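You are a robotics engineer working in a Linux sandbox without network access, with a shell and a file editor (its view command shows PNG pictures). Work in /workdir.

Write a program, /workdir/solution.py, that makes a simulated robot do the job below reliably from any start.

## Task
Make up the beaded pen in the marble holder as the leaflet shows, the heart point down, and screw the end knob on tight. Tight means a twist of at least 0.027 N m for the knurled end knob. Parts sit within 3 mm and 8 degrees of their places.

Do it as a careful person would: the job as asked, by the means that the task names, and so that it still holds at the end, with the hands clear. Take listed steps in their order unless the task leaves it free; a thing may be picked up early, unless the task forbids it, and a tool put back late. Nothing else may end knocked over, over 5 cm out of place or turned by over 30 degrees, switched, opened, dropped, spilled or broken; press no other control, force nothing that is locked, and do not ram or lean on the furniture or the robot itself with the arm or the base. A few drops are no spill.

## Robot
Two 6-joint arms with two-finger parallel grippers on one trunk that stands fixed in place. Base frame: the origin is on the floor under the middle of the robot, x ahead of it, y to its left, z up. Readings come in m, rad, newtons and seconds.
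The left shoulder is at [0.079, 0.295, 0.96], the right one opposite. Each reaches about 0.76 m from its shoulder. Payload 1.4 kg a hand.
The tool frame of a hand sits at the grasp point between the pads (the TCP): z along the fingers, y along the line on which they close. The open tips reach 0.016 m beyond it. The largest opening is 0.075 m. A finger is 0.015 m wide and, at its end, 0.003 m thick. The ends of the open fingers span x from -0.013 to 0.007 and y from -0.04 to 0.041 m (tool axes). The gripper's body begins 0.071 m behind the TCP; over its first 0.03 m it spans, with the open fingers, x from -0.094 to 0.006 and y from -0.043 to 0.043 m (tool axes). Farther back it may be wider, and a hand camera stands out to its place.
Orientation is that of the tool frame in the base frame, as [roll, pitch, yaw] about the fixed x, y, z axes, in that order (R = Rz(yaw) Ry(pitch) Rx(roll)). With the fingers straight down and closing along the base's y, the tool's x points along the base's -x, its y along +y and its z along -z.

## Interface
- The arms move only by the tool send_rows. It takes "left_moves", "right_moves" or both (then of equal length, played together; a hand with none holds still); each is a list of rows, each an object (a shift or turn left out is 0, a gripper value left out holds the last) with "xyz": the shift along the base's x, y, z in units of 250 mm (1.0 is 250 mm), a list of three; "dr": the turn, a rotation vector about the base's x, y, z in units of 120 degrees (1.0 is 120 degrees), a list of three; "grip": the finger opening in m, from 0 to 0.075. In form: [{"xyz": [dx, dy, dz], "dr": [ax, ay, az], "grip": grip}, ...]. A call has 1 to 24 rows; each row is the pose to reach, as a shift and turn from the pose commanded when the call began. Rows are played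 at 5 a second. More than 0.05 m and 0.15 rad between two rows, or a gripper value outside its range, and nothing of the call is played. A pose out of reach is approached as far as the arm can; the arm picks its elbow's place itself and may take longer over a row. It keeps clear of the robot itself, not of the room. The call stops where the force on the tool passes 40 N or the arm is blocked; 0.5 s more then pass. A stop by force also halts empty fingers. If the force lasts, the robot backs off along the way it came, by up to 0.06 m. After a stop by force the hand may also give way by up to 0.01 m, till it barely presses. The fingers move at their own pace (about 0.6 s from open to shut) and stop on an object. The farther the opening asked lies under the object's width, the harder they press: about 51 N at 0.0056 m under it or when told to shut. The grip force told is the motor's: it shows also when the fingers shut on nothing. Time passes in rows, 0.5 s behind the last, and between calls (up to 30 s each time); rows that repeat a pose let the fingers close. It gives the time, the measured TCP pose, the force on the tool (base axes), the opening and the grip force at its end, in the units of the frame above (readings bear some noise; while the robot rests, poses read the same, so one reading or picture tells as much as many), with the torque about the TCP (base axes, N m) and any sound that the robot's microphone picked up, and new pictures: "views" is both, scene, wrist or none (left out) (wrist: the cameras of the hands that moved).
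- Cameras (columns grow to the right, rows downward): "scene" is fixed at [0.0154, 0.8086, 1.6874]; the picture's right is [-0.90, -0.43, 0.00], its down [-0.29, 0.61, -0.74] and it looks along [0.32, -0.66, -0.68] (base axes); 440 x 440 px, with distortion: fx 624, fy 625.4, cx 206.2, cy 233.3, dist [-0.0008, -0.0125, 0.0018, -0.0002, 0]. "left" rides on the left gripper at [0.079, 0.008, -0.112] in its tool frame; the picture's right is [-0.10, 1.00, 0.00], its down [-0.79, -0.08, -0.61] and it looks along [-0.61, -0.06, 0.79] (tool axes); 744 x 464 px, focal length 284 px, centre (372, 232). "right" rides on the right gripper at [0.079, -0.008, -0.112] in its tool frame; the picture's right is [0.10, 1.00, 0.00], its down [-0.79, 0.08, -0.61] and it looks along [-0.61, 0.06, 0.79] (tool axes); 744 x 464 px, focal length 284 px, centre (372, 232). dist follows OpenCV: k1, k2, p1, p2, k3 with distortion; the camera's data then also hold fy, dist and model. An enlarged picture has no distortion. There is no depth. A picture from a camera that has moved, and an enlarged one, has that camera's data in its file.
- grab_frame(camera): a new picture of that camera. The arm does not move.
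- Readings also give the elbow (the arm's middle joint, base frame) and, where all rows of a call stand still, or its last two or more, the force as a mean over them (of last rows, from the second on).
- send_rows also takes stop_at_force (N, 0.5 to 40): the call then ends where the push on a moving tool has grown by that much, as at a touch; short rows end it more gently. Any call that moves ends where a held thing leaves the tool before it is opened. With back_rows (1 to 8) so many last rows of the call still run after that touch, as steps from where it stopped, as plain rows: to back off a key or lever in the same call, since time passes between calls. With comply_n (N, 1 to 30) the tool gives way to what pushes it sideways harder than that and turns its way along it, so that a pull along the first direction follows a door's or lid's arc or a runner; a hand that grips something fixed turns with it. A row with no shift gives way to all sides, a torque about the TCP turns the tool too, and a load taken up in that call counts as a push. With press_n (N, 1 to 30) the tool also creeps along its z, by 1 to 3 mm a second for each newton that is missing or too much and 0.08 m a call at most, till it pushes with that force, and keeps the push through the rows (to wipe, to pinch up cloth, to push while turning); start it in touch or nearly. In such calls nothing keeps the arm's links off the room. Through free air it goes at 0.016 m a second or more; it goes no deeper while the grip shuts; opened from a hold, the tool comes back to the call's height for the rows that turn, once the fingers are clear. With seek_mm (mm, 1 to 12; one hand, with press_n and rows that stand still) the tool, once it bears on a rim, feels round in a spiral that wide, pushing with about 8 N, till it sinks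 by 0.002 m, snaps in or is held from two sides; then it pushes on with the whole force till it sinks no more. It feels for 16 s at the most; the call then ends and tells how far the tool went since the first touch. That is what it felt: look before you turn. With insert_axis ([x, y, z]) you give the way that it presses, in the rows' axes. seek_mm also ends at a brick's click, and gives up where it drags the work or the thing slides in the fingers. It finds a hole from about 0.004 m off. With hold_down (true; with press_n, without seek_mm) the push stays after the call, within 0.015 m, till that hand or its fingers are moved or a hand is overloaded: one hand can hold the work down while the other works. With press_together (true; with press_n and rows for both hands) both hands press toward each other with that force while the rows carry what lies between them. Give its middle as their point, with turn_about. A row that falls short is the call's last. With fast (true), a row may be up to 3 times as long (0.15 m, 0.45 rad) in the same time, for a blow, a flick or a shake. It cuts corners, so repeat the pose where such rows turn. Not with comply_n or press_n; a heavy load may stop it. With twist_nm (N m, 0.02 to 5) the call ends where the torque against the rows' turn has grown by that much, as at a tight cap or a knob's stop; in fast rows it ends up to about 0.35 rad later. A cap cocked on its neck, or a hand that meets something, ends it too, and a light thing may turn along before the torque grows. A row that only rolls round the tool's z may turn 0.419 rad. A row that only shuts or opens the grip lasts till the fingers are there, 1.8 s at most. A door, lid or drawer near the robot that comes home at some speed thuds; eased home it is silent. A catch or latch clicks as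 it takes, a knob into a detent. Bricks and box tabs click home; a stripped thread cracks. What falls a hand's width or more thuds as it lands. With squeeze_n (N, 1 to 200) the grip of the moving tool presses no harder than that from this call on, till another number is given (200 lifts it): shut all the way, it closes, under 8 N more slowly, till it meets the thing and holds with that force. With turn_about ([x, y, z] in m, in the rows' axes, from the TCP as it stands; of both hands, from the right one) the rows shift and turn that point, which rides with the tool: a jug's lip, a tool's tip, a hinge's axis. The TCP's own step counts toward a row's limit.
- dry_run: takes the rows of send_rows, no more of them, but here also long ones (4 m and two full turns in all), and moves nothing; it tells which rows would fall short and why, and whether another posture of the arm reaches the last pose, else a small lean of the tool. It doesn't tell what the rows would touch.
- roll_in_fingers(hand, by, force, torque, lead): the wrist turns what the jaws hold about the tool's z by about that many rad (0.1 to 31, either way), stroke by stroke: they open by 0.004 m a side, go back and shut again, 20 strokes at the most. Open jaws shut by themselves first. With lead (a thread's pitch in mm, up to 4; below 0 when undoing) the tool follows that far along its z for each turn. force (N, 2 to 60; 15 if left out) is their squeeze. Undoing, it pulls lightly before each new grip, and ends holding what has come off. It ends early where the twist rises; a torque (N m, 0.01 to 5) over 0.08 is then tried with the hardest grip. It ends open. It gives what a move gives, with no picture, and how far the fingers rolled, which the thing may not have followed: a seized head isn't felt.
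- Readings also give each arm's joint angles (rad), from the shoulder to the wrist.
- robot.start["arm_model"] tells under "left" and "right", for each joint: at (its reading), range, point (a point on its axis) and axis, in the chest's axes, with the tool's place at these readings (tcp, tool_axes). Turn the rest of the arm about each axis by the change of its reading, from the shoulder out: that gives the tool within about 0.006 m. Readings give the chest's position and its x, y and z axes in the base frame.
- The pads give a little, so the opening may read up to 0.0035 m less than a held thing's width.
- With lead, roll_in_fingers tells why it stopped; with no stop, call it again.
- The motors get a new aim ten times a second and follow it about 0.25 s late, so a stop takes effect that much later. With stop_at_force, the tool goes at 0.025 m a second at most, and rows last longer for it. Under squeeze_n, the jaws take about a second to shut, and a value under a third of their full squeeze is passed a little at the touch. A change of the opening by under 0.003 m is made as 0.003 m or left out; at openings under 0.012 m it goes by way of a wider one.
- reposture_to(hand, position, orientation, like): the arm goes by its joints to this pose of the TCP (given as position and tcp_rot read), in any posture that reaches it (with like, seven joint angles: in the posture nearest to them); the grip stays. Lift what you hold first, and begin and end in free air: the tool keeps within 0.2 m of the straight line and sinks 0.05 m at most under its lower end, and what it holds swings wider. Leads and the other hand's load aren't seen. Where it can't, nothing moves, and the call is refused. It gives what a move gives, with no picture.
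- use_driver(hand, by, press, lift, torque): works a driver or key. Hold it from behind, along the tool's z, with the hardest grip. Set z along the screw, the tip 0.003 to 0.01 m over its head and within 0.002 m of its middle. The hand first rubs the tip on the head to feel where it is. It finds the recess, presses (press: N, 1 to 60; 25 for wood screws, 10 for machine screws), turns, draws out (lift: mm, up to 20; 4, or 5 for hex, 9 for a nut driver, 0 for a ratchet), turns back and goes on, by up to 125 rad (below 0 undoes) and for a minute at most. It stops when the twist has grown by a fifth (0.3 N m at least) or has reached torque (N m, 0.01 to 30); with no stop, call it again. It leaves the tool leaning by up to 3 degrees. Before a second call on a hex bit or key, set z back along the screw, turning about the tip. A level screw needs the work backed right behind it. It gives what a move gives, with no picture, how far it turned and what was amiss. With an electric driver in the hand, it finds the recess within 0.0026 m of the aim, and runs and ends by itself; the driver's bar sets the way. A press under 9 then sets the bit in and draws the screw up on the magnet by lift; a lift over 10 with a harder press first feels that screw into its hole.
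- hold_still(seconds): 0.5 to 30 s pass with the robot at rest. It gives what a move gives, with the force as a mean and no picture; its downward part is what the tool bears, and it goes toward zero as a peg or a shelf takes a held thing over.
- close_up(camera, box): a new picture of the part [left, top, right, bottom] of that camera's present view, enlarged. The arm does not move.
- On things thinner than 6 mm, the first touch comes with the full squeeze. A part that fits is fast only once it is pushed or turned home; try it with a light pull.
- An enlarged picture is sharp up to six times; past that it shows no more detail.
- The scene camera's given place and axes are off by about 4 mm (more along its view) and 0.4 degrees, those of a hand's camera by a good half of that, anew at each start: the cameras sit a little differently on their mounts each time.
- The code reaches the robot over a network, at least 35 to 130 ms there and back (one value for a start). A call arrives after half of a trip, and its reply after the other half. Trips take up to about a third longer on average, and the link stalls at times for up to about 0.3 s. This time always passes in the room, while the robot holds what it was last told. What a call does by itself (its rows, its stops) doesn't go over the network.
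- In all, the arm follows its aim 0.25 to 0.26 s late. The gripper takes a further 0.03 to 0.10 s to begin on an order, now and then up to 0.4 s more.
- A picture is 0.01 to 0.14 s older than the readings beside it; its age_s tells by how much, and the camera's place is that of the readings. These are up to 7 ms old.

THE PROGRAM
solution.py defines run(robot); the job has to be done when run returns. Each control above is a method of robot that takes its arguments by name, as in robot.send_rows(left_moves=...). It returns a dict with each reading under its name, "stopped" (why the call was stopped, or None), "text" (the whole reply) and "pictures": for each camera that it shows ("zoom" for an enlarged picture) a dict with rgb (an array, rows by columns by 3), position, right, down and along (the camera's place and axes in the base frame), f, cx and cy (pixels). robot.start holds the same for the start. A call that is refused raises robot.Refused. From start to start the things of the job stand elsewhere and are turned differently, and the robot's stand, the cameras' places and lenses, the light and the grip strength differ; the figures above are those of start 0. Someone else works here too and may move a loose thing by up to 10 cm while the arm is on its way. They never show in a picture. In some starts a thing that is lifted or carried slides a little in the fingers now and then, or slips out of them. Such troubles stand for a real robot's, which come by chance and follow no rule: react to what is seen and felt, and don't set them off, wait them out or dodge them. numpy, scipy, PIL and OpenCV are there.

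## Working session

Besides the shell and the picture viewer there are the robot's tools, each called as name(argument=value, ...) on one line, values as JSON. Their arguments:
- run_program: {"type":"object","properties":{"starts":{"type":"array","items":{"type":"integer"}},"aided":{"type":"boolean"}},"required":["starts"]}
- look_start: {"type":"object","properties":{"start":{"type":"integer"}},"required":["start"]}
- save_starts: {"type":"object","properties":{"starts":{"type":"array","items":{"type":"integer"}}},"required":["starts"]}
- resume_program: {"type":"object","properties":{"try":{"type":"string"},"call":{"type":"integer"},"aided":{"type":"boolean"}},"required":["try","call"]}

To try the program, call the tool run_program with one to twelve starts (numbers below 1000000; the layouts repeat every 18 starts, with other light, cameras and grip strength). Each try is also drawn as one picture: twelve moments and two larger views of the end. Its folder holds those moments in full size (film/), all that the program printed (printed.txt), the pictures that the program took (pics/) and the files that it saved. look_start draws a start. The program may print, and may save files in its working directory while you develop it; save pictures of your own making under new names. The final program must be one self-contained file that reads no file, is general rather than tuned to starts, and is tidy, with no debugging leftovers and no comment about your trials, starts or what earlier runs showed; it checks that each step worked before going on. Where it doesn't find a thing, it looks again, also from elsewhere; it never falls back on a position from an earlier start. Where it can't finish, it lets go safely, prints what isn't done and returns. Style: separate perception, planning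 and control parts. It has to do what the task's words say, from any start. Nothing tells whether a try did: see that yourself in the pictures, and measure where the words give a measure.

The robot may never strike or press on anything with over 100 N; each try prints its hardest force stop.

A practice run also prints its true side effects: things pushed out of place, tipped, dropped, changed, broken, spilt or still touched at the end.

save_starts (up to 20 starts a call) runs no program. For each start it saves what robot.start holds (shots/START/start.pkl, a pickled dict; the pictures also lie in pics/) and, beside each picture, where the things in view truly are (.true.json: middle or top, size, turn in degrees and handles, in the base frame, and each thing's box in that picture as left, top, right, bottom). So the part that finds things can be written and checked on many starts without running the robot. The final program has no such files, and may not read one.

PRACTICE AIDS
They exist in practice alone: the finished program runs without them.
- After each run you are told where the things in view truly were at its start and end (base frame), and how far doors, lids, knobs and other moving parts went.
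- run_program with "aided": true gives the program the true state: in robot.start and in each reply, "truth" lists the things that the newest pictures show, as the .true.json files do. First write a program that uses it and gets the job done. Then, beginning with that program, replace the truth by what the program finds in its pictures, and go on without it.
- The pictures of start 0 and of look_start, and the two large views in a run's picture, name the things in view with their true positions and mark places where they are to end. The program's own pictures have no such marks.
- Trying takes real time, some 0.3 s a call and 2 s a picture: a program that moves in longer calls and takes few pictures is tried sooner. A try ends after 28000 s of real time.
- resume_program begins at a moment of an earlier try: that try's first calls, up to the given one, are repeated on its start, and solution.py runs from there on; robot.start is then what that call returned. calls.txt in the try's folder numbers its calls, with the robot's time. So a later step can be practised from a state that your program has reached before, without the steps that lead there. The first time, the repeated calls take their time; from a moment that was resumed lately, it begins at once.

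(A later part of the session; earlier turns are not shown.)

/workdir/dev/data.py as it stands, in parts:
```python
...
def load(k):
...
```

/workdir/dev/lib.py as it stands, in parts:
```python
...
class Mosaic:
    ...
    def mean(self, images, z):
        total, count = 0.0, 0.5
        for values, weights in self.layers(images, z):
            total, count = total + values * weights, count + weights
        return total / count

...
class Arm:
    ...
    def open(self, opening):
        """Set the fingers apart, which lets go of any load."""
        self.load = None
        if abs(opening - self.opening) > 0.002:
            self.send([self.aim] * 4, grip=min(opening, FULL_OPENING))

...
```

```bash
cd /workdir; cat src/32_survey.py; cat dev/harness.py
```

```text
# =============================================================================
# Perception: what stands where on the table
# =============================================================================

CELL = 0.002
GRID = np.stack(np.meshgrid(np.arange(0.16, 0.80, CELL), np.arange(-0.46, 0.56, CELL), indexing="ij"), -1)
TABLE_HEIGHTS = np.arange(0.70, 0.785, 0.007)


def uncovered(view, solids=()):
    """Mask of the picture without what the hands and the given point sets cover."""
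    mask = np.ones(view.size[::-1], np.uint8)
    hands = [p + piece @ R.T for p, R, opening in view.hands for piece in hand_pieces(opening)]
    for points in hands + list(solids):
        points = points[view.depth(points) > 0.005]
        if len(points) > 2:
            corners = np.round(view.project(points)).clip(-4000, 4000).astype(np.int32)
            cv2.fillConvexPoly(mask, cv2.convexHull(corners), 0)
    return cv2.erode(mask, np.ones((7, 7))).astype(np.float32)


def overhead(view, image, z):
    """An image of the view, laid out on the grid as if all it shows lay at height z."""
    to_world = np.column_stack([[0, CELL, 0], [CELL, 0, 0], np.r_[GRID[0, 0], z] - view.place])
    lens = np.array([[view.f, 0, view.centre[0] - 0.5], [0, view.f, view.centre[1] - 0.5], [0, 0, 1]])
    return cv2.warpPerspective(image, lens @ view.axes.T @ to_world, GRID.shape[1::-1],
                               flags=cv2.INTER_LINEAR | cv2.WARP_INVERSE_MAP)


class Mosaic:
    """Many views laid over each other on a level plane: only what lies at its height comes out sharp."""

    def __init__(self, views, solids=()):
        self.views = views
        self.masks = [uncovered(view, solids) * (view.ray(np.dstack(np.indices(view.size[::-1])[::-1]))[..., 2] < -0.1)
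                      for view in views]

    def layers(self, images, z):
        for view, image, mask in zip(self.views, images, self.masks):
            yield overhead(view, image, z), overhead(view, mask, z)

    def mean(self, images, z):
        total, count = 0.0, 0.5
        for values, weights in self.layers(images, z):
            total, count = total + values * weights, count + weights
        return total / count

    def median(self, images, z):
        """Not a number where fewer than two views see the place."""
        stack = np.sort([np.where(weights > 0.9, values, np.inf) for values, weights in self.layers(images, z)], 0)
        count = np.isfinite(stack).sum(0)
        return np.where(count > 1, np.take_along_axis(stack, np.maximum(count - 1, 0)[None] // 2, 0)[0], np.nan)

    def colour(self, name, z):
        return self.mean([likeness(view, name) for view in self.views], z)


def blur(image, metres):
    return cv2.GaussianBlur(image, None, metres / CELL)


def peaks(responses, heights, least, apart=0.012):
    """Places where a stack of grid images has its local maxima, strongest first, as (strength, point)."""
    responses = np.array(responses)
    best = responses.max(0)
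    cells = np.argwhere((best == ndimage.maximum_filter(best, int(2 * apart / CELL))) & (best > least))
    found = [(float(best[i, j]), np.r_[GRID[i, j], heights[responses[:, i, j].argmax()]]) for i, j in cells]
    return sorted(found, key=lambda peak: -peak[0])


def balance_white(mosaic):
    """Take the table, which fills most of what lies under the hands, as grey."""
    for model in {view.model for view in mosaic.views}:
        samples = []
        for view, mask in zip(mosaic.views, mosaic.masks):
            if view.model is model:
                rows, columns = np.nonzero(mask[::8, ::8])
                places = view.at_height(8 * np.column_stack([columns, rows]), TABLE_HEIGHTS.mean())
                central = (np.abs(places[:, 0] - 0.47) < 0.11) & (np.abs(places[:, 1] - 0.05) < 0.25)
                samples.append(chroma(cv2.blur(view.rgb, (5, 5))[::8, ::8][rows, columns][central]))
        samples = np.vstack(samples)
        model.white = np.median(samples, 0)
        for radius in (0.12, 0.06, 0.04):
            model.white = np.median(samples[norm(samples - model.white) < radius], 0)
    for view in mosaic.views:
        view.update()


def find_blobs(mosaic, colour, heights, least=0.07):
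    """Bead-sized spots of a colour."""
    layers = [mosaic.colour(colour, z) for z in heights]
    return peaks([blur(layer, 0.004) - blur(layer, 0.011) for layer in layers], heights, least)


def find_sockets(mosaic, heights):
    """Small dark spots in the middle of an even, pale disc."""
    images = [np.log(view.rgb.mean(2, dtype=np.float32) + 10) for view in mosaic.views]
    images = [image - np.median(image) for image in images]
    radii = CELL * norm(np.dstack(np.indices((31, 31))) - 15.0)
    ring = ((radii > 0.011) & (radii < 0.030)).astype(np.float32)
    ring /= ring.sum()
    responses = []
    for z in heights:
        layer = mosaic.mean(images, z)
        around = cv2.filter2D(layer, -1, ring)
        uneven = np.sqrt(np.maximum(cv2.filter2D(layer ** 2, -1, ring) - around ** 2, 0))
        responses.append(around - blur(layer, 0.002) - 2 * uneven + 0.5 * np.minimum(around, 0))
    return peaks(responses, heights, 0.05, apart=0.04)


def find_pink_bars(mosaic, heights):
    """Places and headings of pink bars as long as the barrel's body, most likely first."""
    angles = np.radians(np.arange(0, 180, 10))
    offsets = CELL * (np.dstack(np.indices((51, 51))) - 25.0)
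    best, turned = [], []
    for z in heights:
        layer, responses = mosaic.colour("pink", z), []
        for angle in angles:
            along, across = (np.abs(offsets @ level(a)[:2]) for a in (angle, angle + np.pi / 2))
            bar = (along < 0.035) & (across < 0.005)
            around = (along < 0.048) & (across < 0.016) & ~((along < 0.036) & (across < 0.008))
            responses.append(cv2.filter2D(layer, -1, (bar / bar.sum() - 1.5 * around / around.sum()).astype(np.float32)))
        best.append(np.max(responses, 0))
        turned.append(angles[np.argmax(responses, 0)])
    found = []
    for strength, point in peaks(best, heights, 0.12, apart=0.04):
        cell = np.round((point[:2] - GRID[0, 0]) / CELL).astype(int)
        found.append((strength, point, turned[np.argmin(np.abs(heights - point[2]))][tuple(cell)]))
    return found


def find_leaflets(cloud):
    """The leaning planes on which most of the high features lie."""
    points = cloud[(cloud[:, 2] > TABLE_HEIGHTS[-1]) & (norm(cloud[:, :2]) < 1.1)]
    random, walls = np.random.default_rng(0), []
    while len(points) >= 25 and len(walls) < 3:
        a, b, c = points[random.integers(len(points), size=(3, 1500))]
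        normals = unit(np.cross(b - a, c - a))
        normals *= -np.sign(np.sum(normals[:, :2] * a[:, :2], 1, keepdims=True))
        near = np.abs(points @ normals.T - np.sum(normals * a, 1)) < 0.003
        votes = near.sum(0) * (normals[:, 2] > 0.15) * (normals[:, 2] < 0.6)
        if votes.max() < 25:
            break
        inliers = points[near[:, votes.argmax()]]
        middle = inliers.mean(0)
        normal = np.linalg.svd(inliers - middle, full_matrices=False)[2][2]
        normal *= np.sign(normal[2])
        along = unit(np.cross(normal, UP))
        low, high = np.percentile((inliers - middle) @ along, [1, 99])
        if high - low > 0.08 and np.ptp(inliers[:, 2]) > 0.05:
            walls.append(Wall(middle + (low + high) / 2 * along, normal, (high - low) / 2 + 0.05))
        points = points[np.abs((points - middle) @ normal) > 0.012]
    return walls


def patches(mask, least_area):
    """A mask for each connected patch of a mask."""
    labels, count = ndimage.label(mask)
    sizes = np.bincount(labels.ravel())[1:] * CELL ** 2
    return [labels == k + 1 for k in range(count) if sizes[k] > least_area]


def footprint(points):
    """The smallest rectangle round level points: middle, heading of its long side, and size."""
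    middle, size, angle = cv2.minAreaRect((points[:, :2] * 1000).astype(np.float32))
    return np.array(middle) / 1000, np.radians(angle + 90 * (size[1] > size[0])), np.sort(size)[::-1] / 1000


def without_specks(mask, metres):
    cells = int(metres / CELL) | 1
    return cv2.morphologyEx(mask.astype(np.uint8), cv2.MORPH_OPEN,
                            cv2.getStructuringElement(cv2.MORPH_ELLIPSE, (cells, cells))) > 0


def map_table(mosaic, table, walls):
    """Mask of the bare table on the grid, and blocks for the wooden and the tall things on it."""
    tints = np.array([chroma(cv2.blur(view.rgb, (3, 3))) - view.model.white for view in mosaic.views], np.float32)
    brightness = [view.rgb.max(2).astype(np.float32) for view in mosaic.views]

    def tint_at(z):
        """The two chroma layers, and where they are seen and show the table's grey."""
        layers = [mosaic.median(np.ascontiguousarray(tints[..., k]), z) for k in (0, 1)]
        smooth = [blur(np.nan_to_num(layer), 0.002) for layer in layers]
        return *smooth, np.isfinite(layers[0]), (np.hypot(*smooth) < 0.055) & (mosaic.median(brightness, z) < 235)

    warm, yellow, seen, grey = tint_at(table + 0.005)
    cells = np.dstack([GRID, np.full(GRID.shape[:2], table)])
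    before_walls = np.all([seen] + [wall.gap(cells) > 0 for wall in walls], 0)
    bare = without_specks(before_walls & grey, 0.010)
    labels, _ = ndimage.label(bare)
    bare = labels == np.bincount(labels[bare]).argmax()
    on_table = np.zeros(bare.shape, np.uint8)
    cv2.fillConvexPoly(on_table, cv2.convexHull(np.argwhere(bare)[:, ::-1].astype(np.int32)), 1)
    on_table = (cv2.erode(on_table, np.ones((5, 5))) > 0) & before_walls
    wood = on_table & (yellow > 0.2) & (warm > 0.1)
    blocks = []
    for patch in patches(without_specks(wood, 0.006), 0.0006):
        blocks += wooden_blocks(mosaic.views, GRID[patch], table)
    pale = on_table & ~bare & ~ndimage.binary_dilation(wood, iterations=3)
    pale &= ~without_specks(tint_at(table + 0.022)[3], 0.010)       # less the table that its height hides
    for patch in patches(without_specks(pale, 0.040), 0.003):
        rim = ndimage.binary_dilation(patch, iterations=10) & ~ndimage.binary_dilation(patch, iterations=5)
        if np.mean(on_table[rim] | ~before_walls[rim]) < 0.75:      # floor that shows beyond the table's edge
            continue
        middle, yaw, size = footprint(GRID[patch])
        corners = box_points(*size, 0, 0)[:4] @ spin(yaw).T
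        blocks.append(Block(middle + corners[:, :2], 0.009, table + DISPENSER_HEIGHT))
    return bare, blocks


def wooden_blocks(views, points, table):
    """The bead board with its pegs if the patch has that shape, else a block as high as the pen rest."""
    middle, yaw, size = footprint(points)
    if size[1] > 0.08:
        fit = fit_outline((("wood", BOARD),), views[::2], np.r_[middle, table], spin(yaw),
                          spread_about(np.eye(3), [0.01, 0.01, 0.002], [0.002, 0.002, 0.05]), slack=0.002)
        if fit.support > 0.4:
            slab, pegs = (fit.p + shape @ fit.R.T for shape in (BOARD[4:], BOARD_PEGS))
            return [Block(slab, 0.0, slab[:, 2].mean())] + [Block(peg, 0.0025, peg[2]) for peg in pegs]
    corners = box_points(*size, 0, 0)[:4] @ spin(yaw).T
    return [Block(middle + corners[:, :2], 0.0, table + REST_HEIGHT)]


def clear_of(walls, found, by):
    return [item for item in found if all(wall.gap(item[1]) > by for wall in walls)]


def guess_table_height(mosaic, walls):
    """From where the coloured beads come out sharp; some may lie on the board."""
    feet = []
    for kind in (PURPLE, GREEN, HEART):
        blobs = clear_of(walls, find_blobs(mosaic, kind.colour, TABLE_HEIGHTS + kind.height / 2), 0.0)
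        feet += [point[2] - kind.height / 2 for _, point in blobs[:1]]
    return float(np.median(feet)) if feet else float(TABLE_HEIGHTS.mean())


def find_holder(mosaic, table, walls, with_pen):
    """The socket's mouth, found by the pink barrel that stands in it or else as a dark spot; and whether the pen is in."""
    if with_pen:
        posts = clear_of(walls, find_blobs(mosaic, "pink", table + HOLDER_HEIGHT + np.array([0.015, 0.03]), 0.25), 0.03)
        if posts:
            return np.r_[posts[0][1][:2], table + HOLDER_HEIGHT], True
    sockets = clear_of(walls, find_sockets(mosaic, table + HOLDER_HEIGHT + np.arange(-0.012, 0.009, 0.004)), 0.035)
    if not sockets:
        raise Setback("the marble holder is not to be seen")
    return sockets[0][1], False


def sight_parts(mosaic, scene):
    """Where the loose parts seem to lie, the likeliest of each colour first."""
    heights = scene.table + np.arange(0.002, 0.024, 0.005)
    tall = [block for block in scene.blocks if block.top > scene.table + HOLDER_HEIGHT]

    def on_table(found):
        return [item for item in clear_of(scene.walls, found, 0.0) if norm((item[1] - scene.holder)[:2]) > HOLDER_RADIUS]

    parts = []
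    if not scene.pen:
        bars = on_table(find_pink_bars(mosaic, heights[1::3]))
        bars.sort(key=lambda bar: 0.4 * any(block.aside(bar[1]) < 0.01 for block in tall) - bar[0])
        parts += [Part(BARREL, point, spin(yaw) @ rot(ON_SIDE)) for _, point, yaw in bars[:2]]
    for kind, most in ((PURPLE, 2), (GREEN, 2), (HEART, 2), (KNOB, 6)):
        blobs = on_table(find_blobs(mosaic, kind.colour, heights, 0.12))[:most]
        parts += [Part(kind, point) for strength, point in blobs if strength > 0.45 * blobs[0][0]]
    return parts


def read_scene(views, walls, table=None, with_pen=False):
    """What the survey pictures show. The table's height is worked out unless it is given."""
    mosaic = Mosaic(views)
    if table is None:
        balance_white(mosaic)
    holder, with_pen = find_holder(mosaic, table or guess_table_height(mosaic, walls), walls, with_pen)
    scene = Scene(table or holder[2] - HOLDER_HEIGHT, walls, holder=holder)
    solids = [holder + HOLDER]
    if with_pen:
        scene.pen = standing_pen(holder)
        solids.append(holder + turned_solid([(16, 0), (16, 140)]))
    mosaic = Mosaic(views, solids)
    scene.bare, scene.blocks = map_table(mosaic, scene.table, walls)
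    scene.parts = sight_parts(mosaic, scene)
    return scene
import sys,os,pickle,time
sys.path.insert(0,'/workdir/dev')
from lib import *
import lib
np.set_printoptions(precision=1,suppress=True,linewidth=170)
REAL=[None];TRUTH={};COUNT=[0]
class Proxy:
    def __getattr__(s,n):
        if n.startswith('__'): raise AttributeError(n)
        a=getattr(REAL[0],n)
        if not callable(a) or isinstance(a,type): return a
        def f(**k):
            r=a(**k);COUNT[0]+=1;note(r)
            return r
        return f
def note(r):
    T=r.get('truth')
    if T:
        names={t['name'] for t in T}
        for n in names: TRUTH[n]=[t for t in T if t['name']==n]
def attach(robot):
    REAL[0]=robot;note(robot.start);return Proxy()
def checkpoint(name,state):
    pickle.dump((state,TRUTH,COUNT[0]),open(name+'.pkl','wb'));print('checkpoint',name,'call',COUNT[0])
def restore(path):
    state,T,n=pickle.load(open(path,'rb'));TRUTH.update(T);COUNT[0]=n;return state
def save(v,name):
    cv2.imwrite(name+'.png',np.rot90(v.rgb,2)[...,::-1]);pickle.dump((v,dict(TRUTH)),open(name+'.view','wb'))
def sheet(files,out='/workdir/a.png',cols=2,scale=1.0):
    ims=[cv2.imread(f) if isinstance(f,str) else f for f in files]
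    ims=[cv2.resize(i,(int(744*scale),int(464*scale)),interpolation=cv2.INTER_AREA) for i in ims]
    for i,f in zip(ims,files):
        if isinstance(f,str): cv2.putText(i,os.path.basename(f)[:-4],(4,14),0,0.5,(0,255,255))
    while len(ims)%cols: ims.append(ims[0]*0)
    cv2.imwrite(out,np.vstack([np.hstack(ims[i:i+cols]) for i in range(0,len(ims),cols)]))
def ld(n):
    v,T=pickle.load(open(n if n.endswith('.view') else n+'.view','rb'))
    if not hasattr(v,'other_hand'):
        v.other_hand=getattr(v,'other',None) if v.model.side=='right' else None
        v.model.white=np.array([0.02,0.04])
    v.update();return v,T
def draw(v,pieces,p,R,shift=(0,0),im=None,like=None):
    if im is None:
        im=v.rgb[...,::-1].copy() if like is None else cv2.cvtColor((likeness(v,like)*255).astype(np.uint8),cv2.COLOR_GRAY2BGR)
    for c,X,u,n in outline(v,pieces,p,R):
        for a in u+shift: cv2.circle(im,tuple(np.round((a-.5)*16).astype(int)),12,(255,255,0),-1,cv2.LINE_AA,4)
    return im
def up(im): return np.rot90(im,2).copy()
```

```bash
cd /workdir; cat solution.py | head -70; cut -c1-220 runs/026_start3/log.txt | head -120
```

```text
import sys
sys.path.insert(0,'/workdir/dev')
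from harness import *
def run(robot):
    r=attach(robot);c=Crew(r);L=c.arms[0];rng=np.random.default_rng(0)
    q0=L.model.joints_for(np.array([0.46,0.12,0.96]),tool_rotation(-0.3,0.43))[0];L.swing_to(q0)
    band=np.array([4,16,11,6,6,6])*1e-3;out=[]
    def go(tag,aims):
        m=L.motors.copy();L.send(list(aims));out.append((tag,np.array(aims)-q0,m-q0,L.motors-q0))
    for k in list(range(0,24))+list(range(24,-24,-1))+list(range(-24,24)): go('A',[q0+0.13*k*band])
    for name,sh in(('one',[1]),('lin4',np.arange(1,5)/4),('lin12',np.arange(1,13)/12),('exp',np.r_[1-0.7**np.arange(1,12),1])):
        for rep in range(5):
            t=q0+rng.uniform(-.01,.01,6)
            for s in(1,-1):
                a=L.aim;b=t+s*(band+0.012)*np.array([1,1,1,-1,1,1]);go(name,a+np.outer(sh,b-a))
    for rep in range(8):
        t=q0+rng.uniform(-.01,.01,6)
        amp=np.repeat(np.linspace(1.9,0.7,11)*(-1)**np.arange(11),2)
        go('deg',list(t+np.outer(amp,band))+[t,t])
    pickle.dump(out,open('out.pkl','wb'))
[36] calib 0.23
[36] scene table 735.0 holder [482. 100. 779.] pen False walls 1 blocks 10 [('pen', 414, 316, 757), ('pen', 442, -226, 757), ('pur', 566, -100, 742), ('gre', 360, 40, 747), ('hea', 566, 22, 747), ('hea', 442, -238, 757),
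[40]  socket [38, 40] (array([482.8,  99.9, 779.2]), array([ 0.8, -0.1,  0.2]), np.float64(9.0)) [([0.486, 0.095, 0.762], 9.0)]
[45] identify [43, 45] end knob [468. 178. 737.] -> gold spacer [464.4 177.4 739.9] ax[0. 0.] yaw0 T-off [-4.6  3.4 -4.1] yaw -113.0 tilt 0 [0.76, 0.98]
[45] ---- step 0 real 77s cpu 31s
[49] identify [47, 49] pen barrel [414. 316. 757.] -> pen barrel [415.6 287.7 759.8] axlying -85/0 yaw-85 T-off [-5.4  3.7 -1.2] yaw 95.0 tilt 90 [0.64, 0.67]
[49] PICK pen barrel l yaw -85 tilt-29 lean  0 hold 59 w11.5 o24 gz-5.5 c0.55
[54]  relocate [47, 49, 54] [ 0.2 -0.3  0. ] pen barrel [415.8 287.4 759.8] axlying -85/0 yaw4 T-off [-5.2  3.4 -1.2] yaw 95.0 tilt 90 [0.61, 0.66, 0.51]
[62]   shut 25 10.8 at [414.8 312.5 770.6]
[63] picked opening 10.8
[63] ---- step 0 real 93s cpu 33s
[66]  watcher dist 274.7 elev 15.299999999999997 az diff 90.3 worker yaw -51.1
[68]   load [67, 68] off [-28.9   0.4  -2.1] pen barrel [484.7  97.1 889.9] ax[0.4 0.1] yaw-51 T-off [-2.3  6.1 -4.1] yaw -52.0 tilt 0 [0.81, 0.86] [ 0.1  0.  -9.8 -3.2]
[68]  socket [67, 68] (array([482.1, 101. , 780.1]), array([-0.7,  1.1,  0.8]), np.float64(8.0)) [([0.486, 0.095, 0.762], 9.0)]
[68]  => across, along [ 4.6 30.8]
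[74]   load [73, 74] off [-28.9   0.5  -2.3] pen barrel [482.6 101.1 869.6] ax[-0.2  0. ] yaw-50 T-off [-3.4  4.1 -4.4] yaw -51.0 tilt 1 [0.81, 0.87] [ 0.   0.  -6.9 -3.9]
[74]  socket [73, 74] (array([481.1,  99.8, 780.2]), array([-1. , -1.2,  0.1]), np.float64(10.0)) [([0.486, 0.095, 0.762], 9.0)]
[74]  => across, along [ 2.2 10.4]
[80]   load [79, 80] off [-28.8   0.5  -2.8] pen barrel [481.1 100.  863.4] ax[-0.2  0.2] yaw-50 T-off [-3.9  5.  -3.6] yaw -52.0 tilt 1 [0.8, 0.82] [  0.1   0.  -10.5  -5.7]
[80]  => across, along [0.3 4.2]
[83]   load [82, 83] off [-26.3   0.4  -0.9] pen barrel [481.5  99.3 830.4] ax[ 0.2 -0.6] yaw-50 T-off [-4.5  4.3 -7.6] yaw -52.0 tilt 1 [0.77, 0.75] [ -0.   -0.2 -14.8  11.7]
[83]  => across, along [  0.3 -28.8]
[87]   pen [86, 87] pen barrel [483.1  96.3 820.2] ax[ 0.2 -1.3] yaw0 T-off [-2.9  2.3 -6.8] yaw -51.0 tilt 1 [0.93, 0.9]
[88] ---- step 1 real 122s cpu 39s
[95] identify [93, 95] purple bead [ 566. -100.  742.] -> purple bead [566.1 -99.6 742. ] ax[0. 0.] yaw0 T-off [-3.9  2.4 -5. ] yaw 118.0 tilt 0 [1.0, 1.0]
[95] PICK purple bead r yaw   0 tilt 35 lean  0 hold 35 w16.0 o28 gz12.7 c0.24
[99]  relocate [93, 95, 99] [ 1.3 -0.9 -0.7] purple bead [ 567.4 -100.5  741.3] ax[-0.  0.] yaw0 T-off [-2.6  1.5 -5.7] yaw 118.0 tilt 0 [1.0, 1.0, 1.0]
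[106]   shut 1 13.2 at [ 564.4 -100.5  753.9]
[107] picked opening 13.2
[107] ---- step 1 real 140s cpu 41s
[110]  watcher dist 298.8 elev 9.0 az diff -102.3 worker yaw 39.9
[112]   load [111, 112] off [ 4.9  0.6 12. ] purple bead [482.9  94.4 937.2] ax[ 0.4 -1.4] yaw39 T-off [-0.1  3.4 -3.8] yaw 158.0 tilt 1 [0.85, 1.0] [ 0.2  0.  -3.1  0.8]
[112]   pen [111, 112] pen barrel [483.5  98.  820.4] ax[ 0.8 -1.1] yaw0 T-off [-2.5  4.  -6.6] yaw -51.0 tilt 1 [0.96, 0.42]
[112]  => across, along [ 2.5 30.8]
[116]   load [115, 116] off [ 5.   0.7 12.3] purple bead [484.3  96.8 915.5] ax[ 1.  -1.2] yaw39 T-off [ 0.3  2.8 -4.5] yaw 159.0 tilt 1 [0.97, 0.94] [ 0.1 -0.  -3.2  1.5]
[116]   pen [115, 116] pen barrel [484.2  97.3 820.6] ax[ 0.5 -1.1] yaw0 T-off [-1.8  3.3 -6.4] yaw -51.0 tilt 1 [0.97, 0.63]
[116]  => across, along [1.7 9. ]
[122]   load [121, 122] off [ 4.8  0.7 12.3] purple bead [483.6  95.2 909.5] ax[ 0.9 -0.9] yaw40 T-off [-0.4  4.2 -5.5] yaw 159.0 tilt 2 [0.98, 0.88] [-0.  -0.  -4.1  5.1]
[122]   pen [121, 122] pen barrel [483.1  98.9 819.3] ax[-0.4 -1.2] yaw0 T-off [-1.9  4.9 -7.7] yaw -51.0 tilt 2 [0.97, 0.64]
[122]  => across, along [2.1 4.3]
[128]   load [127, 128] off [ 4.7  0.6 12.5] purple bead [482.5  97.6 908. ] ax[-0.4 -1.3] yaw40 T-off [-0.5  3.6 -5. ] yaw 158.0 tilt 1 [0.89, 0.94] [-0.  -0.  -4.2  4.5]
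[128]   pen [127, 128] pen barrel [482.4  98.7 819.2] ax[-0.5 -1.1] yaw0 T-off [-2.6  3.7 -7.8] yaw -51.0 tilt 2 [0.97, 0.64]
[128]  => across, along [1.  2.8]
[134]   load [133, 134] off [ 4.6  0.6 12.5] purple bead [481.7  96.6 907.7] ax[-0.4 -1.1] yaw39 T-off [-1.3  4.6 -5.3] yaw 158.0 tilt 1 [0.92, 1.0] [ 0.  -0.  -4.7  4.8]
[134]   pen [133, 134] pen barrel [482.4  98.9 819.3] ax[-0.5 -1.1] yaw0 T-off [-2.6  3.9 -7.7] yaw -51.0 tilt 2 [0.98, 0.66]
[134]  => across, along [0.6 2.5]
[137]   load [136, 137] off [ 4.6  0.7 12.5] purple bead [481.7  98.1 899.9] ax[-0.6 -1.1] yaw40 T-off [-1.3  5.1 -5.1] yaw 158.0 tilt 1 [0.84, 1.0] [ 0.  -0.  -3.7  5.6]
[137]   pen [136, 137] pen barrel [481.8  99.5 819.7] ax[-0.6 -1.3] yaw0 T-off [-3.2  5.5 -7.3] yaw -51.0 tilt 2 [0.98, 0.71]
[137]  => across, along [ 0.8 -5.8]
[142]   pen [141, 142] pen barrel [482.  100.7 820. ] ax[-1.6 -0.8] yaw0 T-off [-2.   5.7 -7. ] yaw -51.0 tilt 2 [0.81, 0.33]
[142]   height purple bead 18.9 expected 17.0 [0.92, 0.85]
[143] ---- step 2 real 177s cpu 44s
[143] PICK gold spacer l yaw   0 tilt 34 lean  0 hold 34 w14.0 o26 gz15.4 c0.30
[149]  relocate [43, 45, 149] [-0.1  0.1 -0.2] gold spacer [464.3 177.5 739.7] ax[-0. -0.] yaw0 T-off [-4.7  3.5 -4.3] yaw -113.0 tilt 0 [0.76, 0.98, 0.98]
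[155]   shut 5 12.5 at [459.6 177.6 754.8]
[156] picked opening 12.5
[156] ---- step 2 real 187s cpu 45s
[160]  watcher dist 285.8 elev 3.5999999999999943 az diff 81.5 worker yaw -29.9
[162]   load [161, 162] off [ 4.5  0.  16.3] gold spacer [479.4  99.2 932.4] ax[-0.8 -1.4] yaw-29 T-off [-2.6  5.2 -3.6] yaw -142.0 tilt 2 [1.0, 0.82] [ 0.  -0.  -5.8  3.3]
[162]   pen [161, 162] pen barrel [480.7 100.  821.7] ax[-1.4  0.2] yaw0 T-off [-3.3  5.  -5.3] yaw -51.0 tilt 2 [0.83, 0.6]
[162]  => across, along [ 1.7 27.7]
[168]   load [167, 168] off [ 4.2  0.1 16.8] gold spacer [480.1  98.3 916.6] ax[-1.4  0.4] yaw-30 T-off [-1.9  4.3 -4.4] yaw -142.0 tilt 3 [1.0, 0.89] [ 0.  -0.  -3.9  4.4]
[168]   pen [167, 168] pen barrel [480.8  99.7 821. ] ax[-1.1  0.1] yaw0 T-off [-3.2  4.7 -6. ] yaw -51.0 tilt 2 [0.84, 0.78]
[168]  => across, along [ 2.  12.6]
[174]   load [173, 174] off [ 4.1  0.1 16.9] gold spacer [480.2  99.5 907.6] ax[-1.5  0.3] yaw-30 T-off [-2.8  3.5 -4.4] yaw -142.0 tilt 3 [0.92, 1.0] [-0.  -0.  -2.3  5.2]
[174]   pen [173, 174] pen barrel [480.6  98.9 820.9] ax[-1.   0.1] yaw0 T-off [-3.4  3.9 -6.1] yaw -51.0 tilt 2 [0.84, 0.79]
[174]  => across, along [1.3 3.7]
[180]   load [179, 180] off [ 4.   0.1 17.2] gold spacer [479.5  98.4 907.5] ax[-1.3  0.2] yaw-30 T-off [-1.5  4.4 -4.5] yaw -142.0 tilt 2 [0.96, 1.0] [ 0.  -0.  -2.5  5.1]
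[180]   pen [179, 180] pen barrel [481.3  99.5 820.6] ax[-1.1  0.1] yaw0 T-off [-2.7  4.5 -6.4] yaw -51.0 tilt 2 [0.84, 0.8]
[180]  => across, along [1.3 3.9]
[186]   load [185, 186] off [ 4.   0.1 17.1] gold spacer [479.1  98.9 906.4] ax[-1.4  0.6] yaw-30 T-off [-1.9  3.9 -4.6] yaw -142.0 tilt 3 [0.96, 1.0] [ 0.  -0.  -1.5  5. ]
[186]   pen [185, 186] pen barrel [481.2  98.7 820.7] ax[-1.1 -0.2] yaw0 T-off [-2.8  3.7 -6.3] yaw -51.0 tilt 2 [0.84, 0.79]
[186]  => across, along [0.7 2.7]
[189]   load [188, 189] off [ 3.9  0.1 17.3] gold spacer [478.6  98.6 894.4] ax[-0.9 -0.1] yaw-30 T-off [-2.4  3.6 -4.6] yaw -142.0 tilt 2 [0.83, 0.86] [ 0.  -0.  -0.7  4.3]
[189]   pen [188, 189] pen barrel [480.7  98.4 821.2] ax[-1.2  0.1] yaw0 T-off [-3.3  3.4 -5.8] yaw -51.0 tilt 2 [0.91, 0.78]
[189]  => across, along [ 0.6 -9.7]
[194]   pen [193, 194] pen barrel [479.7  99.4 821.5] ax[ 0. -0.] yaw0 T-off [-4.3  3.4 -5.5] yaw -51.0 tilt 2 [0.73, 0.61]
[194]   height gold spacer 28.3 expected 28.0 [0.96, 0.76]
[195] ---- step 3 real 226s cpu 51s
[203] identify [199, 203] heart bead [566.  22. 747.] -> heart bead [570.7  26.  744.6] ax[0. 0.] yaw67 T-off [-3.3  3.  -5.4] yaw 65.0 tilt 0 [0.87, 0.87]
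[203] PICK heart bead r yaw  67 tilt 40 lean  0 hold 40 w11.0 o23 gz10.0 c0.20
[211]  relocate [199, 203, 211] [-2.6 -0.1  1.1] heart bead [568.1  25.9 745.7] ax[-0.  0.] yaw67 T-off [-5.9  2.9 -4.3] yaw 65.0 tilt 0 [0.63, 0.89, 0.59]
[220]   shut 1 10.8 at [567.5  22.2 757.3]
[221] picked opening 10.8
[221] ---- step 3 real 255s cpu 58s
[225]  watcher dist 312.0 elev 11.0 az diff -65.8 worker yaw 40.0
[227]   load [226, 227] off [ 4.8  0.4 11.7] heart bead [478.5 101.1 943.3] ax[-0.5 -0.1] yaw39 T-off [-0.5  2.1 -3.7] yaw 40.0 tilt 1 [0.52, 0.72] [ 0.1  0.   4.6 -2.9]
[227]   pen [226, 227] pen barrel [480.8  97.4 822. ] ax[-0.5  0.2] yaw0 T-off [-3.2  1.4 -5. ] yaw -51.0 tilt 2 [0.72, 0.59]
[227]  => across, along [ 3.4 32.3]
[233]   load [232, 233] off [ 4.4  0.6 12.7] heart bead [481.4  97.9 920. ] ax[0.  0.8] yaw39 T-off [ 0.4  1.9 -4. ] yaw 40.0 tilt 1 [0.71, 0.71] [ 0.  -0.   3.9 -1.2]
[233]   pen [232, 233] pen barrel [482.2  97.6 821. ] ax[-1.   0.3] yaw0 T-off [-1.8  1.6 -6. ] yaw -51.0 tilt 2 [0.79, 0.68]
[233]  => across, along [ 0.8 10.1]
[239]   load [238, 239] off [ 4.1  0.7 13.3] heart bead [480.5  98.7 912.7] ax[-0.4  0.8] yaw40 T-off [-1.5  4.7 -4.3] yaw 40.0 tilt 1 [0.71, 0.63] [ 0.  -0.  -1.1  0.7]
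[239]   pen [238, 239] pen barrel [480.5  99.7 821.4] ax[-1.   0.1] yaw0 T-off [-3.5  3.7 -5.6] yaw -51.0 tilt 2 [0.8, 0.72]
[239]  => across, along [2.1 2.3]
[245]   load [244, 245] off [ 4.   0.7 13.6] heart bead [479.4 100.7 914.3] ax[-1.   0.2] yaw39 T-off [-0.6  3.7 -3.7] yaw 40.0 tilt 2 [0.76, 0.58] [ 0.  -0.  -1.5  0.5]
[245]   pen [244, 245] pen barrel [481.6  98.9 821.2] ax[-1.3 -0.1] yaw0 T-off [-2.4  3.9 -5.8] yaw -51.0 tilt 2 [0.79, 0.72]
[245]  => across, along [1.9 4.1]
[251]   load [250, 251] off [ 3.9  0.7 13.7] heart bead [480.1  98.8 913.5] ax[-1.4 -0.1] yaw39 T-off [-0.9  4.8 -4.5] yaw 40.0 tilt 2 [0.76, 0.62] [ 0.  -0.  -2.7  5.3]
[251]   pen [250, 251] pen barrel [480.9  99.9 820.5] ax[-1.1 -0.2] yaw0 T-off [-3.1  4.9 -6.5] yaw -51.0 tilt 2 [0.76, 0.71]
[251]  => across, along [1.3 4. ]
[257]   load [256, 257] off [ 3.9  0.7 13.7] heart bead [479.9  99.8 912.7] ax[-1.2 -0.1] yaw39 T-off [-1.1  3.8 -4.3] yaw 40.0 tilt 2 [0.79, 0.64] [ 0.  -0.  -1.9  1.8]
[257]   pen [256, 257] pen barrel [481.8  99.2 820.7] ax[-1.3 -0.1] yaw0 T-off [-2.2  4.2 -6.3] yaw -51.0 tilt 2 [0.77, 0.71]
[257]  => across, along [0.8 3.1]
[263]   load [262, 263] off [ 3.9  0.7 13.7] heart bead [479.5  99.2 912.6] ax[-1.4 -0.1] yaw39 T-off [-1.5  4.2 -4.4] yaw 41.0 tilt 3 [0.79, 0.67] [ 0.  -0.  -2.9  3.1]
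[263]   pen [262, 263] pen barrel [481.2  99.9 820.7] ax[-1.2 -0.2] yaw0 T-off [-2.8  4.9 -6.3] yaw -51.0 tilt 2 [0.78, 0.71]
[263]  => across, along [0.4 2.9]
[266]   load [265, 266] off [ 3.9  0.7 13.6] heart bead [478.4  99.4 901.9] ax[-1.2 -0. ] yaw40 T-off [-0.6  4.4 -5.1] yaw 41.0 tilt 2 [0.76, 0.71] [ 0.  -0.  -0.8  4.1]
[266]   pen [265, 266] pen barrel [481.1  99.4 820.2] ax[-1.8  0.1] yaw0 T-off [-2.9  3.4 -6.8] yaw -51.0 tilt 3 [0.78, 0.78]
[266]  => across, along [ 0.3 -7.3]
[271]   pen [270, 271] pen barrel [481.4  99.9 820.9] ax[-1.1  0.3] yaw0 T-off [-2.6  3.9 -6.1] yaw -51.0 tilt 2 [0.62, 0.61]
[271]   height heart bead 42.9 expected 42.0 [0.54, 0.6]
[272] ---- step 4 real 309s cpu 65s
[278] identify [276, 278] end knob [490. 218. 742.] -> end knob [494.1 220.6 741.7] ax[0. 0.] yaw0 T-off [-2.9  4.6 -6.3] yaw 128.0 tilt 0 [0.92, 0.95]
[283] identify [281, 283] end knob [394.  12. 742.] -> gold spacer [394.7  12.6 740.6] ax[0. 0.] yaw0 T-off [-3.3  3.6 -3.4] yaw 2.0 tilt 0 [0.93, 0.89]
[283] PICK gold spacer l yaw -45 tilt 25 lean  0 hold 24 w14.0 o26 gz14.7 c0.15
[288]  relocate [281, 283, 288] [-1.2 -1.1  0.6] gold spacer [393.5  11.5 741.1] ax[-0. -0.] yaw0 T-off [-4.5  2.5 -2.9] yaw 2.0 tilt 0 [0.93, 0.87, 0.91]
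[292]   shut 5 13.2 at [391.6  13.  755.9]
[293] picked opening 13.2
[293] ---- step 4 real 332s cpu 70s
```

```bash
cd /workdir; cat > /tmp/o.py <<'E'
import pickle,numpy as np
np.set_printoptions(precision=1,suppress=True,linewidth=170)
o=pickle.load(open('/workdir/runs/028_start3/out.pkl','rb'))
for tag in('one','lin4','lin12','exp','deg'):
    L=np.array([a[-1]-m1 for t,a,m0,m1 in o if t==tag])*1e3
    if tag=='deg': print(tag,L.mean(0),L.std(0));print(L)
    else: print(tag,'+',L[::2].mean(0),L[::2].std(0),'-',L[1::2].mean(0),L[1::2].std(0))
E
python3 /tmp/o.py; cat dev/an1.py; ls runs; cat runs/027_start3/log.txt | cut -c1-200 | head -40
```

```text
one + [ 3.1  9.9  5.2 -8.   5.7  2.3] [ 0.5 10.6  8.3  4.6  1.8  2.5] - [ -6.3 -17.2 -11.7   3.8  -6.1  -7. ] [1.4 2.5 6.6 2.8 2.  2.6]
lin4 + [ 3.8 14.8  3.1 -5.9  7.6  5.2] [1.2 1.4 2.9 3.5 2.  1.7] - [ -4.6 -15.5  -7.2   3.9  -7.4  -6.1] [0.8 2.4 3.7 2.3 2.6 2.4]
lin12 + [ 4.3 12.9  2.7 -4.8  7.4  3.8] [1.3 3.3 2.1 2.1 2.7 2.3] - [ -5.6 -16.9  -7.9   3.9  -9.2  -5.4] [1.3 1.3 3.7 3.3 1.1 1.9]
exp + [ 3.9 11.8  0.5 -2.5  7.6  4.8] [1.1 1.8 1.2 1.5 2.2 0.5] - [ -4.6 -14.1  -8.1   3.5  -7.8  -5.8] [1.6 3.4 0.8 1.8 3.2 2.6]
deg [-0.2 -1.4 -3.3  0.5  0.6 -1.9] [1.  1.8 1.5 1.3 2.  1.9]
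[[-1.2  0.6 -5.3  2.5 -0.5 -2.2]
 [ 1.1 -1.3 -4.5  1.   2.2  0.3]
 [-0.2 -1.9 -1.6 -0.3  1.8 -1.4]
 [-0.6 -1.5 -1.9 -0.   0.3 -6. ]
 [-1.3  0.8 -5.   2.2  0.8 -2.3]
 [-0.8 -2.5 -4.5 -1.  -3.5 -3. ]
 [ 1.5 -5.1 -2.3  1.   3.5 -0.5]
 [ 0.2 -0.5 -1.6 -1.  -0.1 -0. ]]
from rec import *
S=pickle.load(open(run_dir(sys.argv[1])+'/sends.pkl','rb'));lo,hi=map(int,sys.argv[2:4])
np.set_printoptions(formatter={'float':lambda x:'%5.1f'%x})
for n,side,m0,j0,a0,st,aims,m1,j1,grip,o,path in S:
    if path is None or not lo<=n<=hi: continue
    P,free=path;want=P[-1]-j0
    if np.abs(want).max()>0.2: print(n,'big');continue
    print(n,side[0],'F' if free else 'c','want',want*1e3,'miss',(j1-P[-1])*1e3,'lag',(aims[-2]-m1)*1e3)
print(st.T*1e3)
002_start1
003_start1
004_start1
005_start1
006_start18
006_start19
006_start20
006_start21
006_start22
006_start23
006_start24
006_start25
006_start26
007_start27
007_start28
007_start29
007_start30
007_start31
007_start32
007_start33
007_start34
007_start35
008_start3
009_start3
010_start3
011_start3
012_start3
013_start3
014_start3
015_start3
016_start3
017_start3
018_start3
019_start3
020_start3
021_start3
022_start3
023_start3
024_start3
025_start3
026_start3
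027_start3
028_start3
[325] ---- step 5 real 183s cpu 0s
[331] identify [329, 331] green bead [360. 40. 747.] -> green bead [361.6 42.5 744.5] ax[0. 0.] yaw0 T-off [-3.4 3.5 -2.5] yaw -165 tilt 0 [1, 0.83]
[331] PICK green bead l yaw -45 tilt 25 lean 0 hold 25 w16 o28 gz12.7 c0.10
[335]  relocate [329, 331, 335] [-0.5 -0.8 -0.7] green bead [361.1 41.7 743.8] ax[ 0. -0.] yaw0 T-off [-3.9 2.7 -3.2] yaw -165 tilt 0 [1, 0.84, 1]
[340]  shut 1 13.0 at [359.1 43. 756.7]
[341] picked opening 13.0
[341] ---- step 5 real 200s cpu 2s
[344]  watcher dist 284.8 elev 3.8 az diff 77.3 worker yaw -24.8
[346]  load [345, 346] off [ 3.3 0.2 13.7] green bead [478.4 99. 937. ] ax[-1.2 0.1] yaw20 T-off [-2.6 4. -5. ] yaw -136 tilt 2 [0.84, 0.8] [ 0.1 -0.1 -2.4 5.8]
[346]  pen [345, 346] pen barrel [479.8 98.7 821.8] ax[-1.1 0.1] yaw0 T-off [-4.2 3.7 -5.2] yaw -51 tilt 2 [0.59, 0.52]
[346]  => across, along [ 0.9 29.2]
[350]  load [349, 350] off [ 3.1 0.1 14.6] green bead [478.3 98.8 916.5] ax[-1.1 0.1] yaw20 T-off [-1.7 3.8 -5.5] yaw -136 tilt 2 [0.97, 0.86] [-0.1 -0.  0.6 7.8]
[350]  pen [349, 350] pen barrel [480.7 99.1 821.5] ax[-1. -0.1] yaw0 T-off [-3.3 4.1 -5.5] yaw -51 tilt 2 [0.64, 0.58]
[350]  => across, along [0.7 9.1]
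[353]  load [352, 353] off [ 2.9 0.1 15. ] green bead [479.2 98.9 911.5] ax[-1. -0.1] yaw20 T-off [-1.8 2.9 -5.5] yaw -136 tilt 1 [0.86, 0.87] [-0. -0.  2.3 10. ]
[353]  pen [352, 353] pen barrel [480.3 98.4 821.3] ax[-0.8 -0. ] yaw0 T-off [-3.7 3.4 -5.7] yaw -51 tilt 2 [0.62, 0.58]
[353]  => across, along [0.6 4.2]
[356]  load [355, 356] off [ 2.6 0.1 15.2] green bead [478.8 98.1 900.9] ax[-0.9 0.1] yaw19 T-off [-1.2 3.1 -6.1] yaw -136 tilt 1 [0.98, 0.92] [-0. -0.  3.7 11.5]
[356]  pen [355, 356] pen barrel [480.7 98.4 821. ] ax[-1. -0.2] yaw0 T-off [-3.3 3.4 -6. ] yaw -51 tilt 2 [0.67, 0.59]
[356]  => across, along [ 0.4 -6.1]
[361]  pen [360, 361] pen barrel [480.1 99.4 822.2] ax[-0.9 0.2] yaw0 T-off [-3.9 3.4 -4.8] yaw -51 tilt 2 [0.51, 0.49]
[361]  height green bead 66.3 expected 66.0 [0.91, 0.73]
[362] ---- step 6 real 226s cpu 6s
[362] PICK end knob l yaw -14 tilt 25 lean 0 hold 24 w14 o26 gz11.1 c0.23
[368]  relocate [276, 278, 368] [ 0.9 -0.4 -0.6] end knob [495.1 220.2 741.1] ax[-0. 0.] yaw0 T-off [-1.9 4.2 -6.9] yaw 128 tilt 0 [0.92, 0.95, 1]
[374]  shut 5 13.4 at [492. 220.6 752.1]
[375] picked opening 13.4
[375] ---- step 6 real 236s cpu 6s
[378]  watcher dist 297.5 elev 8.7 az diff 62.4 worker yaw -14.8
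[380]  load [379, 380] off [ 0.2 0. 11.5] end knob [480.3 98.7 940.9] ax[-1.  0.2] yaw0 T-off [ 0.3 3.7 -5.1] yaw 129 tilt 1 [1, 0.5] [0. 0. 7.1 7.2]
[380]  pen [379, 380] pen barrel [483.3 98.9 820.1] ax[-1.8 0.3] yaw0 T-off [-0.7 2.9 -6.9] yaw -51 tilt 2 [0.71, 0.49]
[380]  => across, along [ 1.1 33.8]
[385]  load [384, 385] off [-0.6 -0.2 12.8] end knob [481.2 98.6 917.1] ax[-1.9 0.4] yaw0 T-off [ 1.2 2.6 -5.9] yaw 128 tilt 2 [0.97, 0.77] [-0.1 -0.  7.6 10.9]
[385]  pen [384, 385] pen barrel [483.2 98.7 819.4] ax[-1.3 0.3] yaw0 T-off [-0.8 2.7 -7.6] yaw -51 tilt 2 [0.73, 0.66]
[385]  => across, along [ 0.6 10.7]
[391]  load [390, 391] off [-1.1 -0.2 13.9] end knob [482.5 98.7 910.2] ax[-1.5 0.4] yaw0 T-off [ 1.5 2.7 -6.8] yaw 128 tilt 1 [0.97, 0.57] [-0. -0.1 10.2 13.5]
[391]  pen [390, 391] pen barrel [484.  98.7 818.6] ax[-1.3 1. ] yaw0 T-off [-0.  2.7 -8.4] yaw -51 tilt 2 [0.65, 0.63]
[391]  => across, along [1.7 4.6]
[397]  load [396, 397] off [-1.1 -0.3 14.2] end knob [480.4 100.7 908.8] ax[-0.7 0.9] yaw0 T-off [ 1.4 1.7 -7.2] yaw 129 tilt 3 [0.97, 0.67] [-0.1 -0. 11.2 12.9]
[397]  pen [396, 397] pen barrel [483.3 98.9 821.8] ax[-2.1 1.1] yaw0 T-off [ 0.3 1.9 -8.2] yaw -51 tilt 3 [0.68, 0.75]
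```

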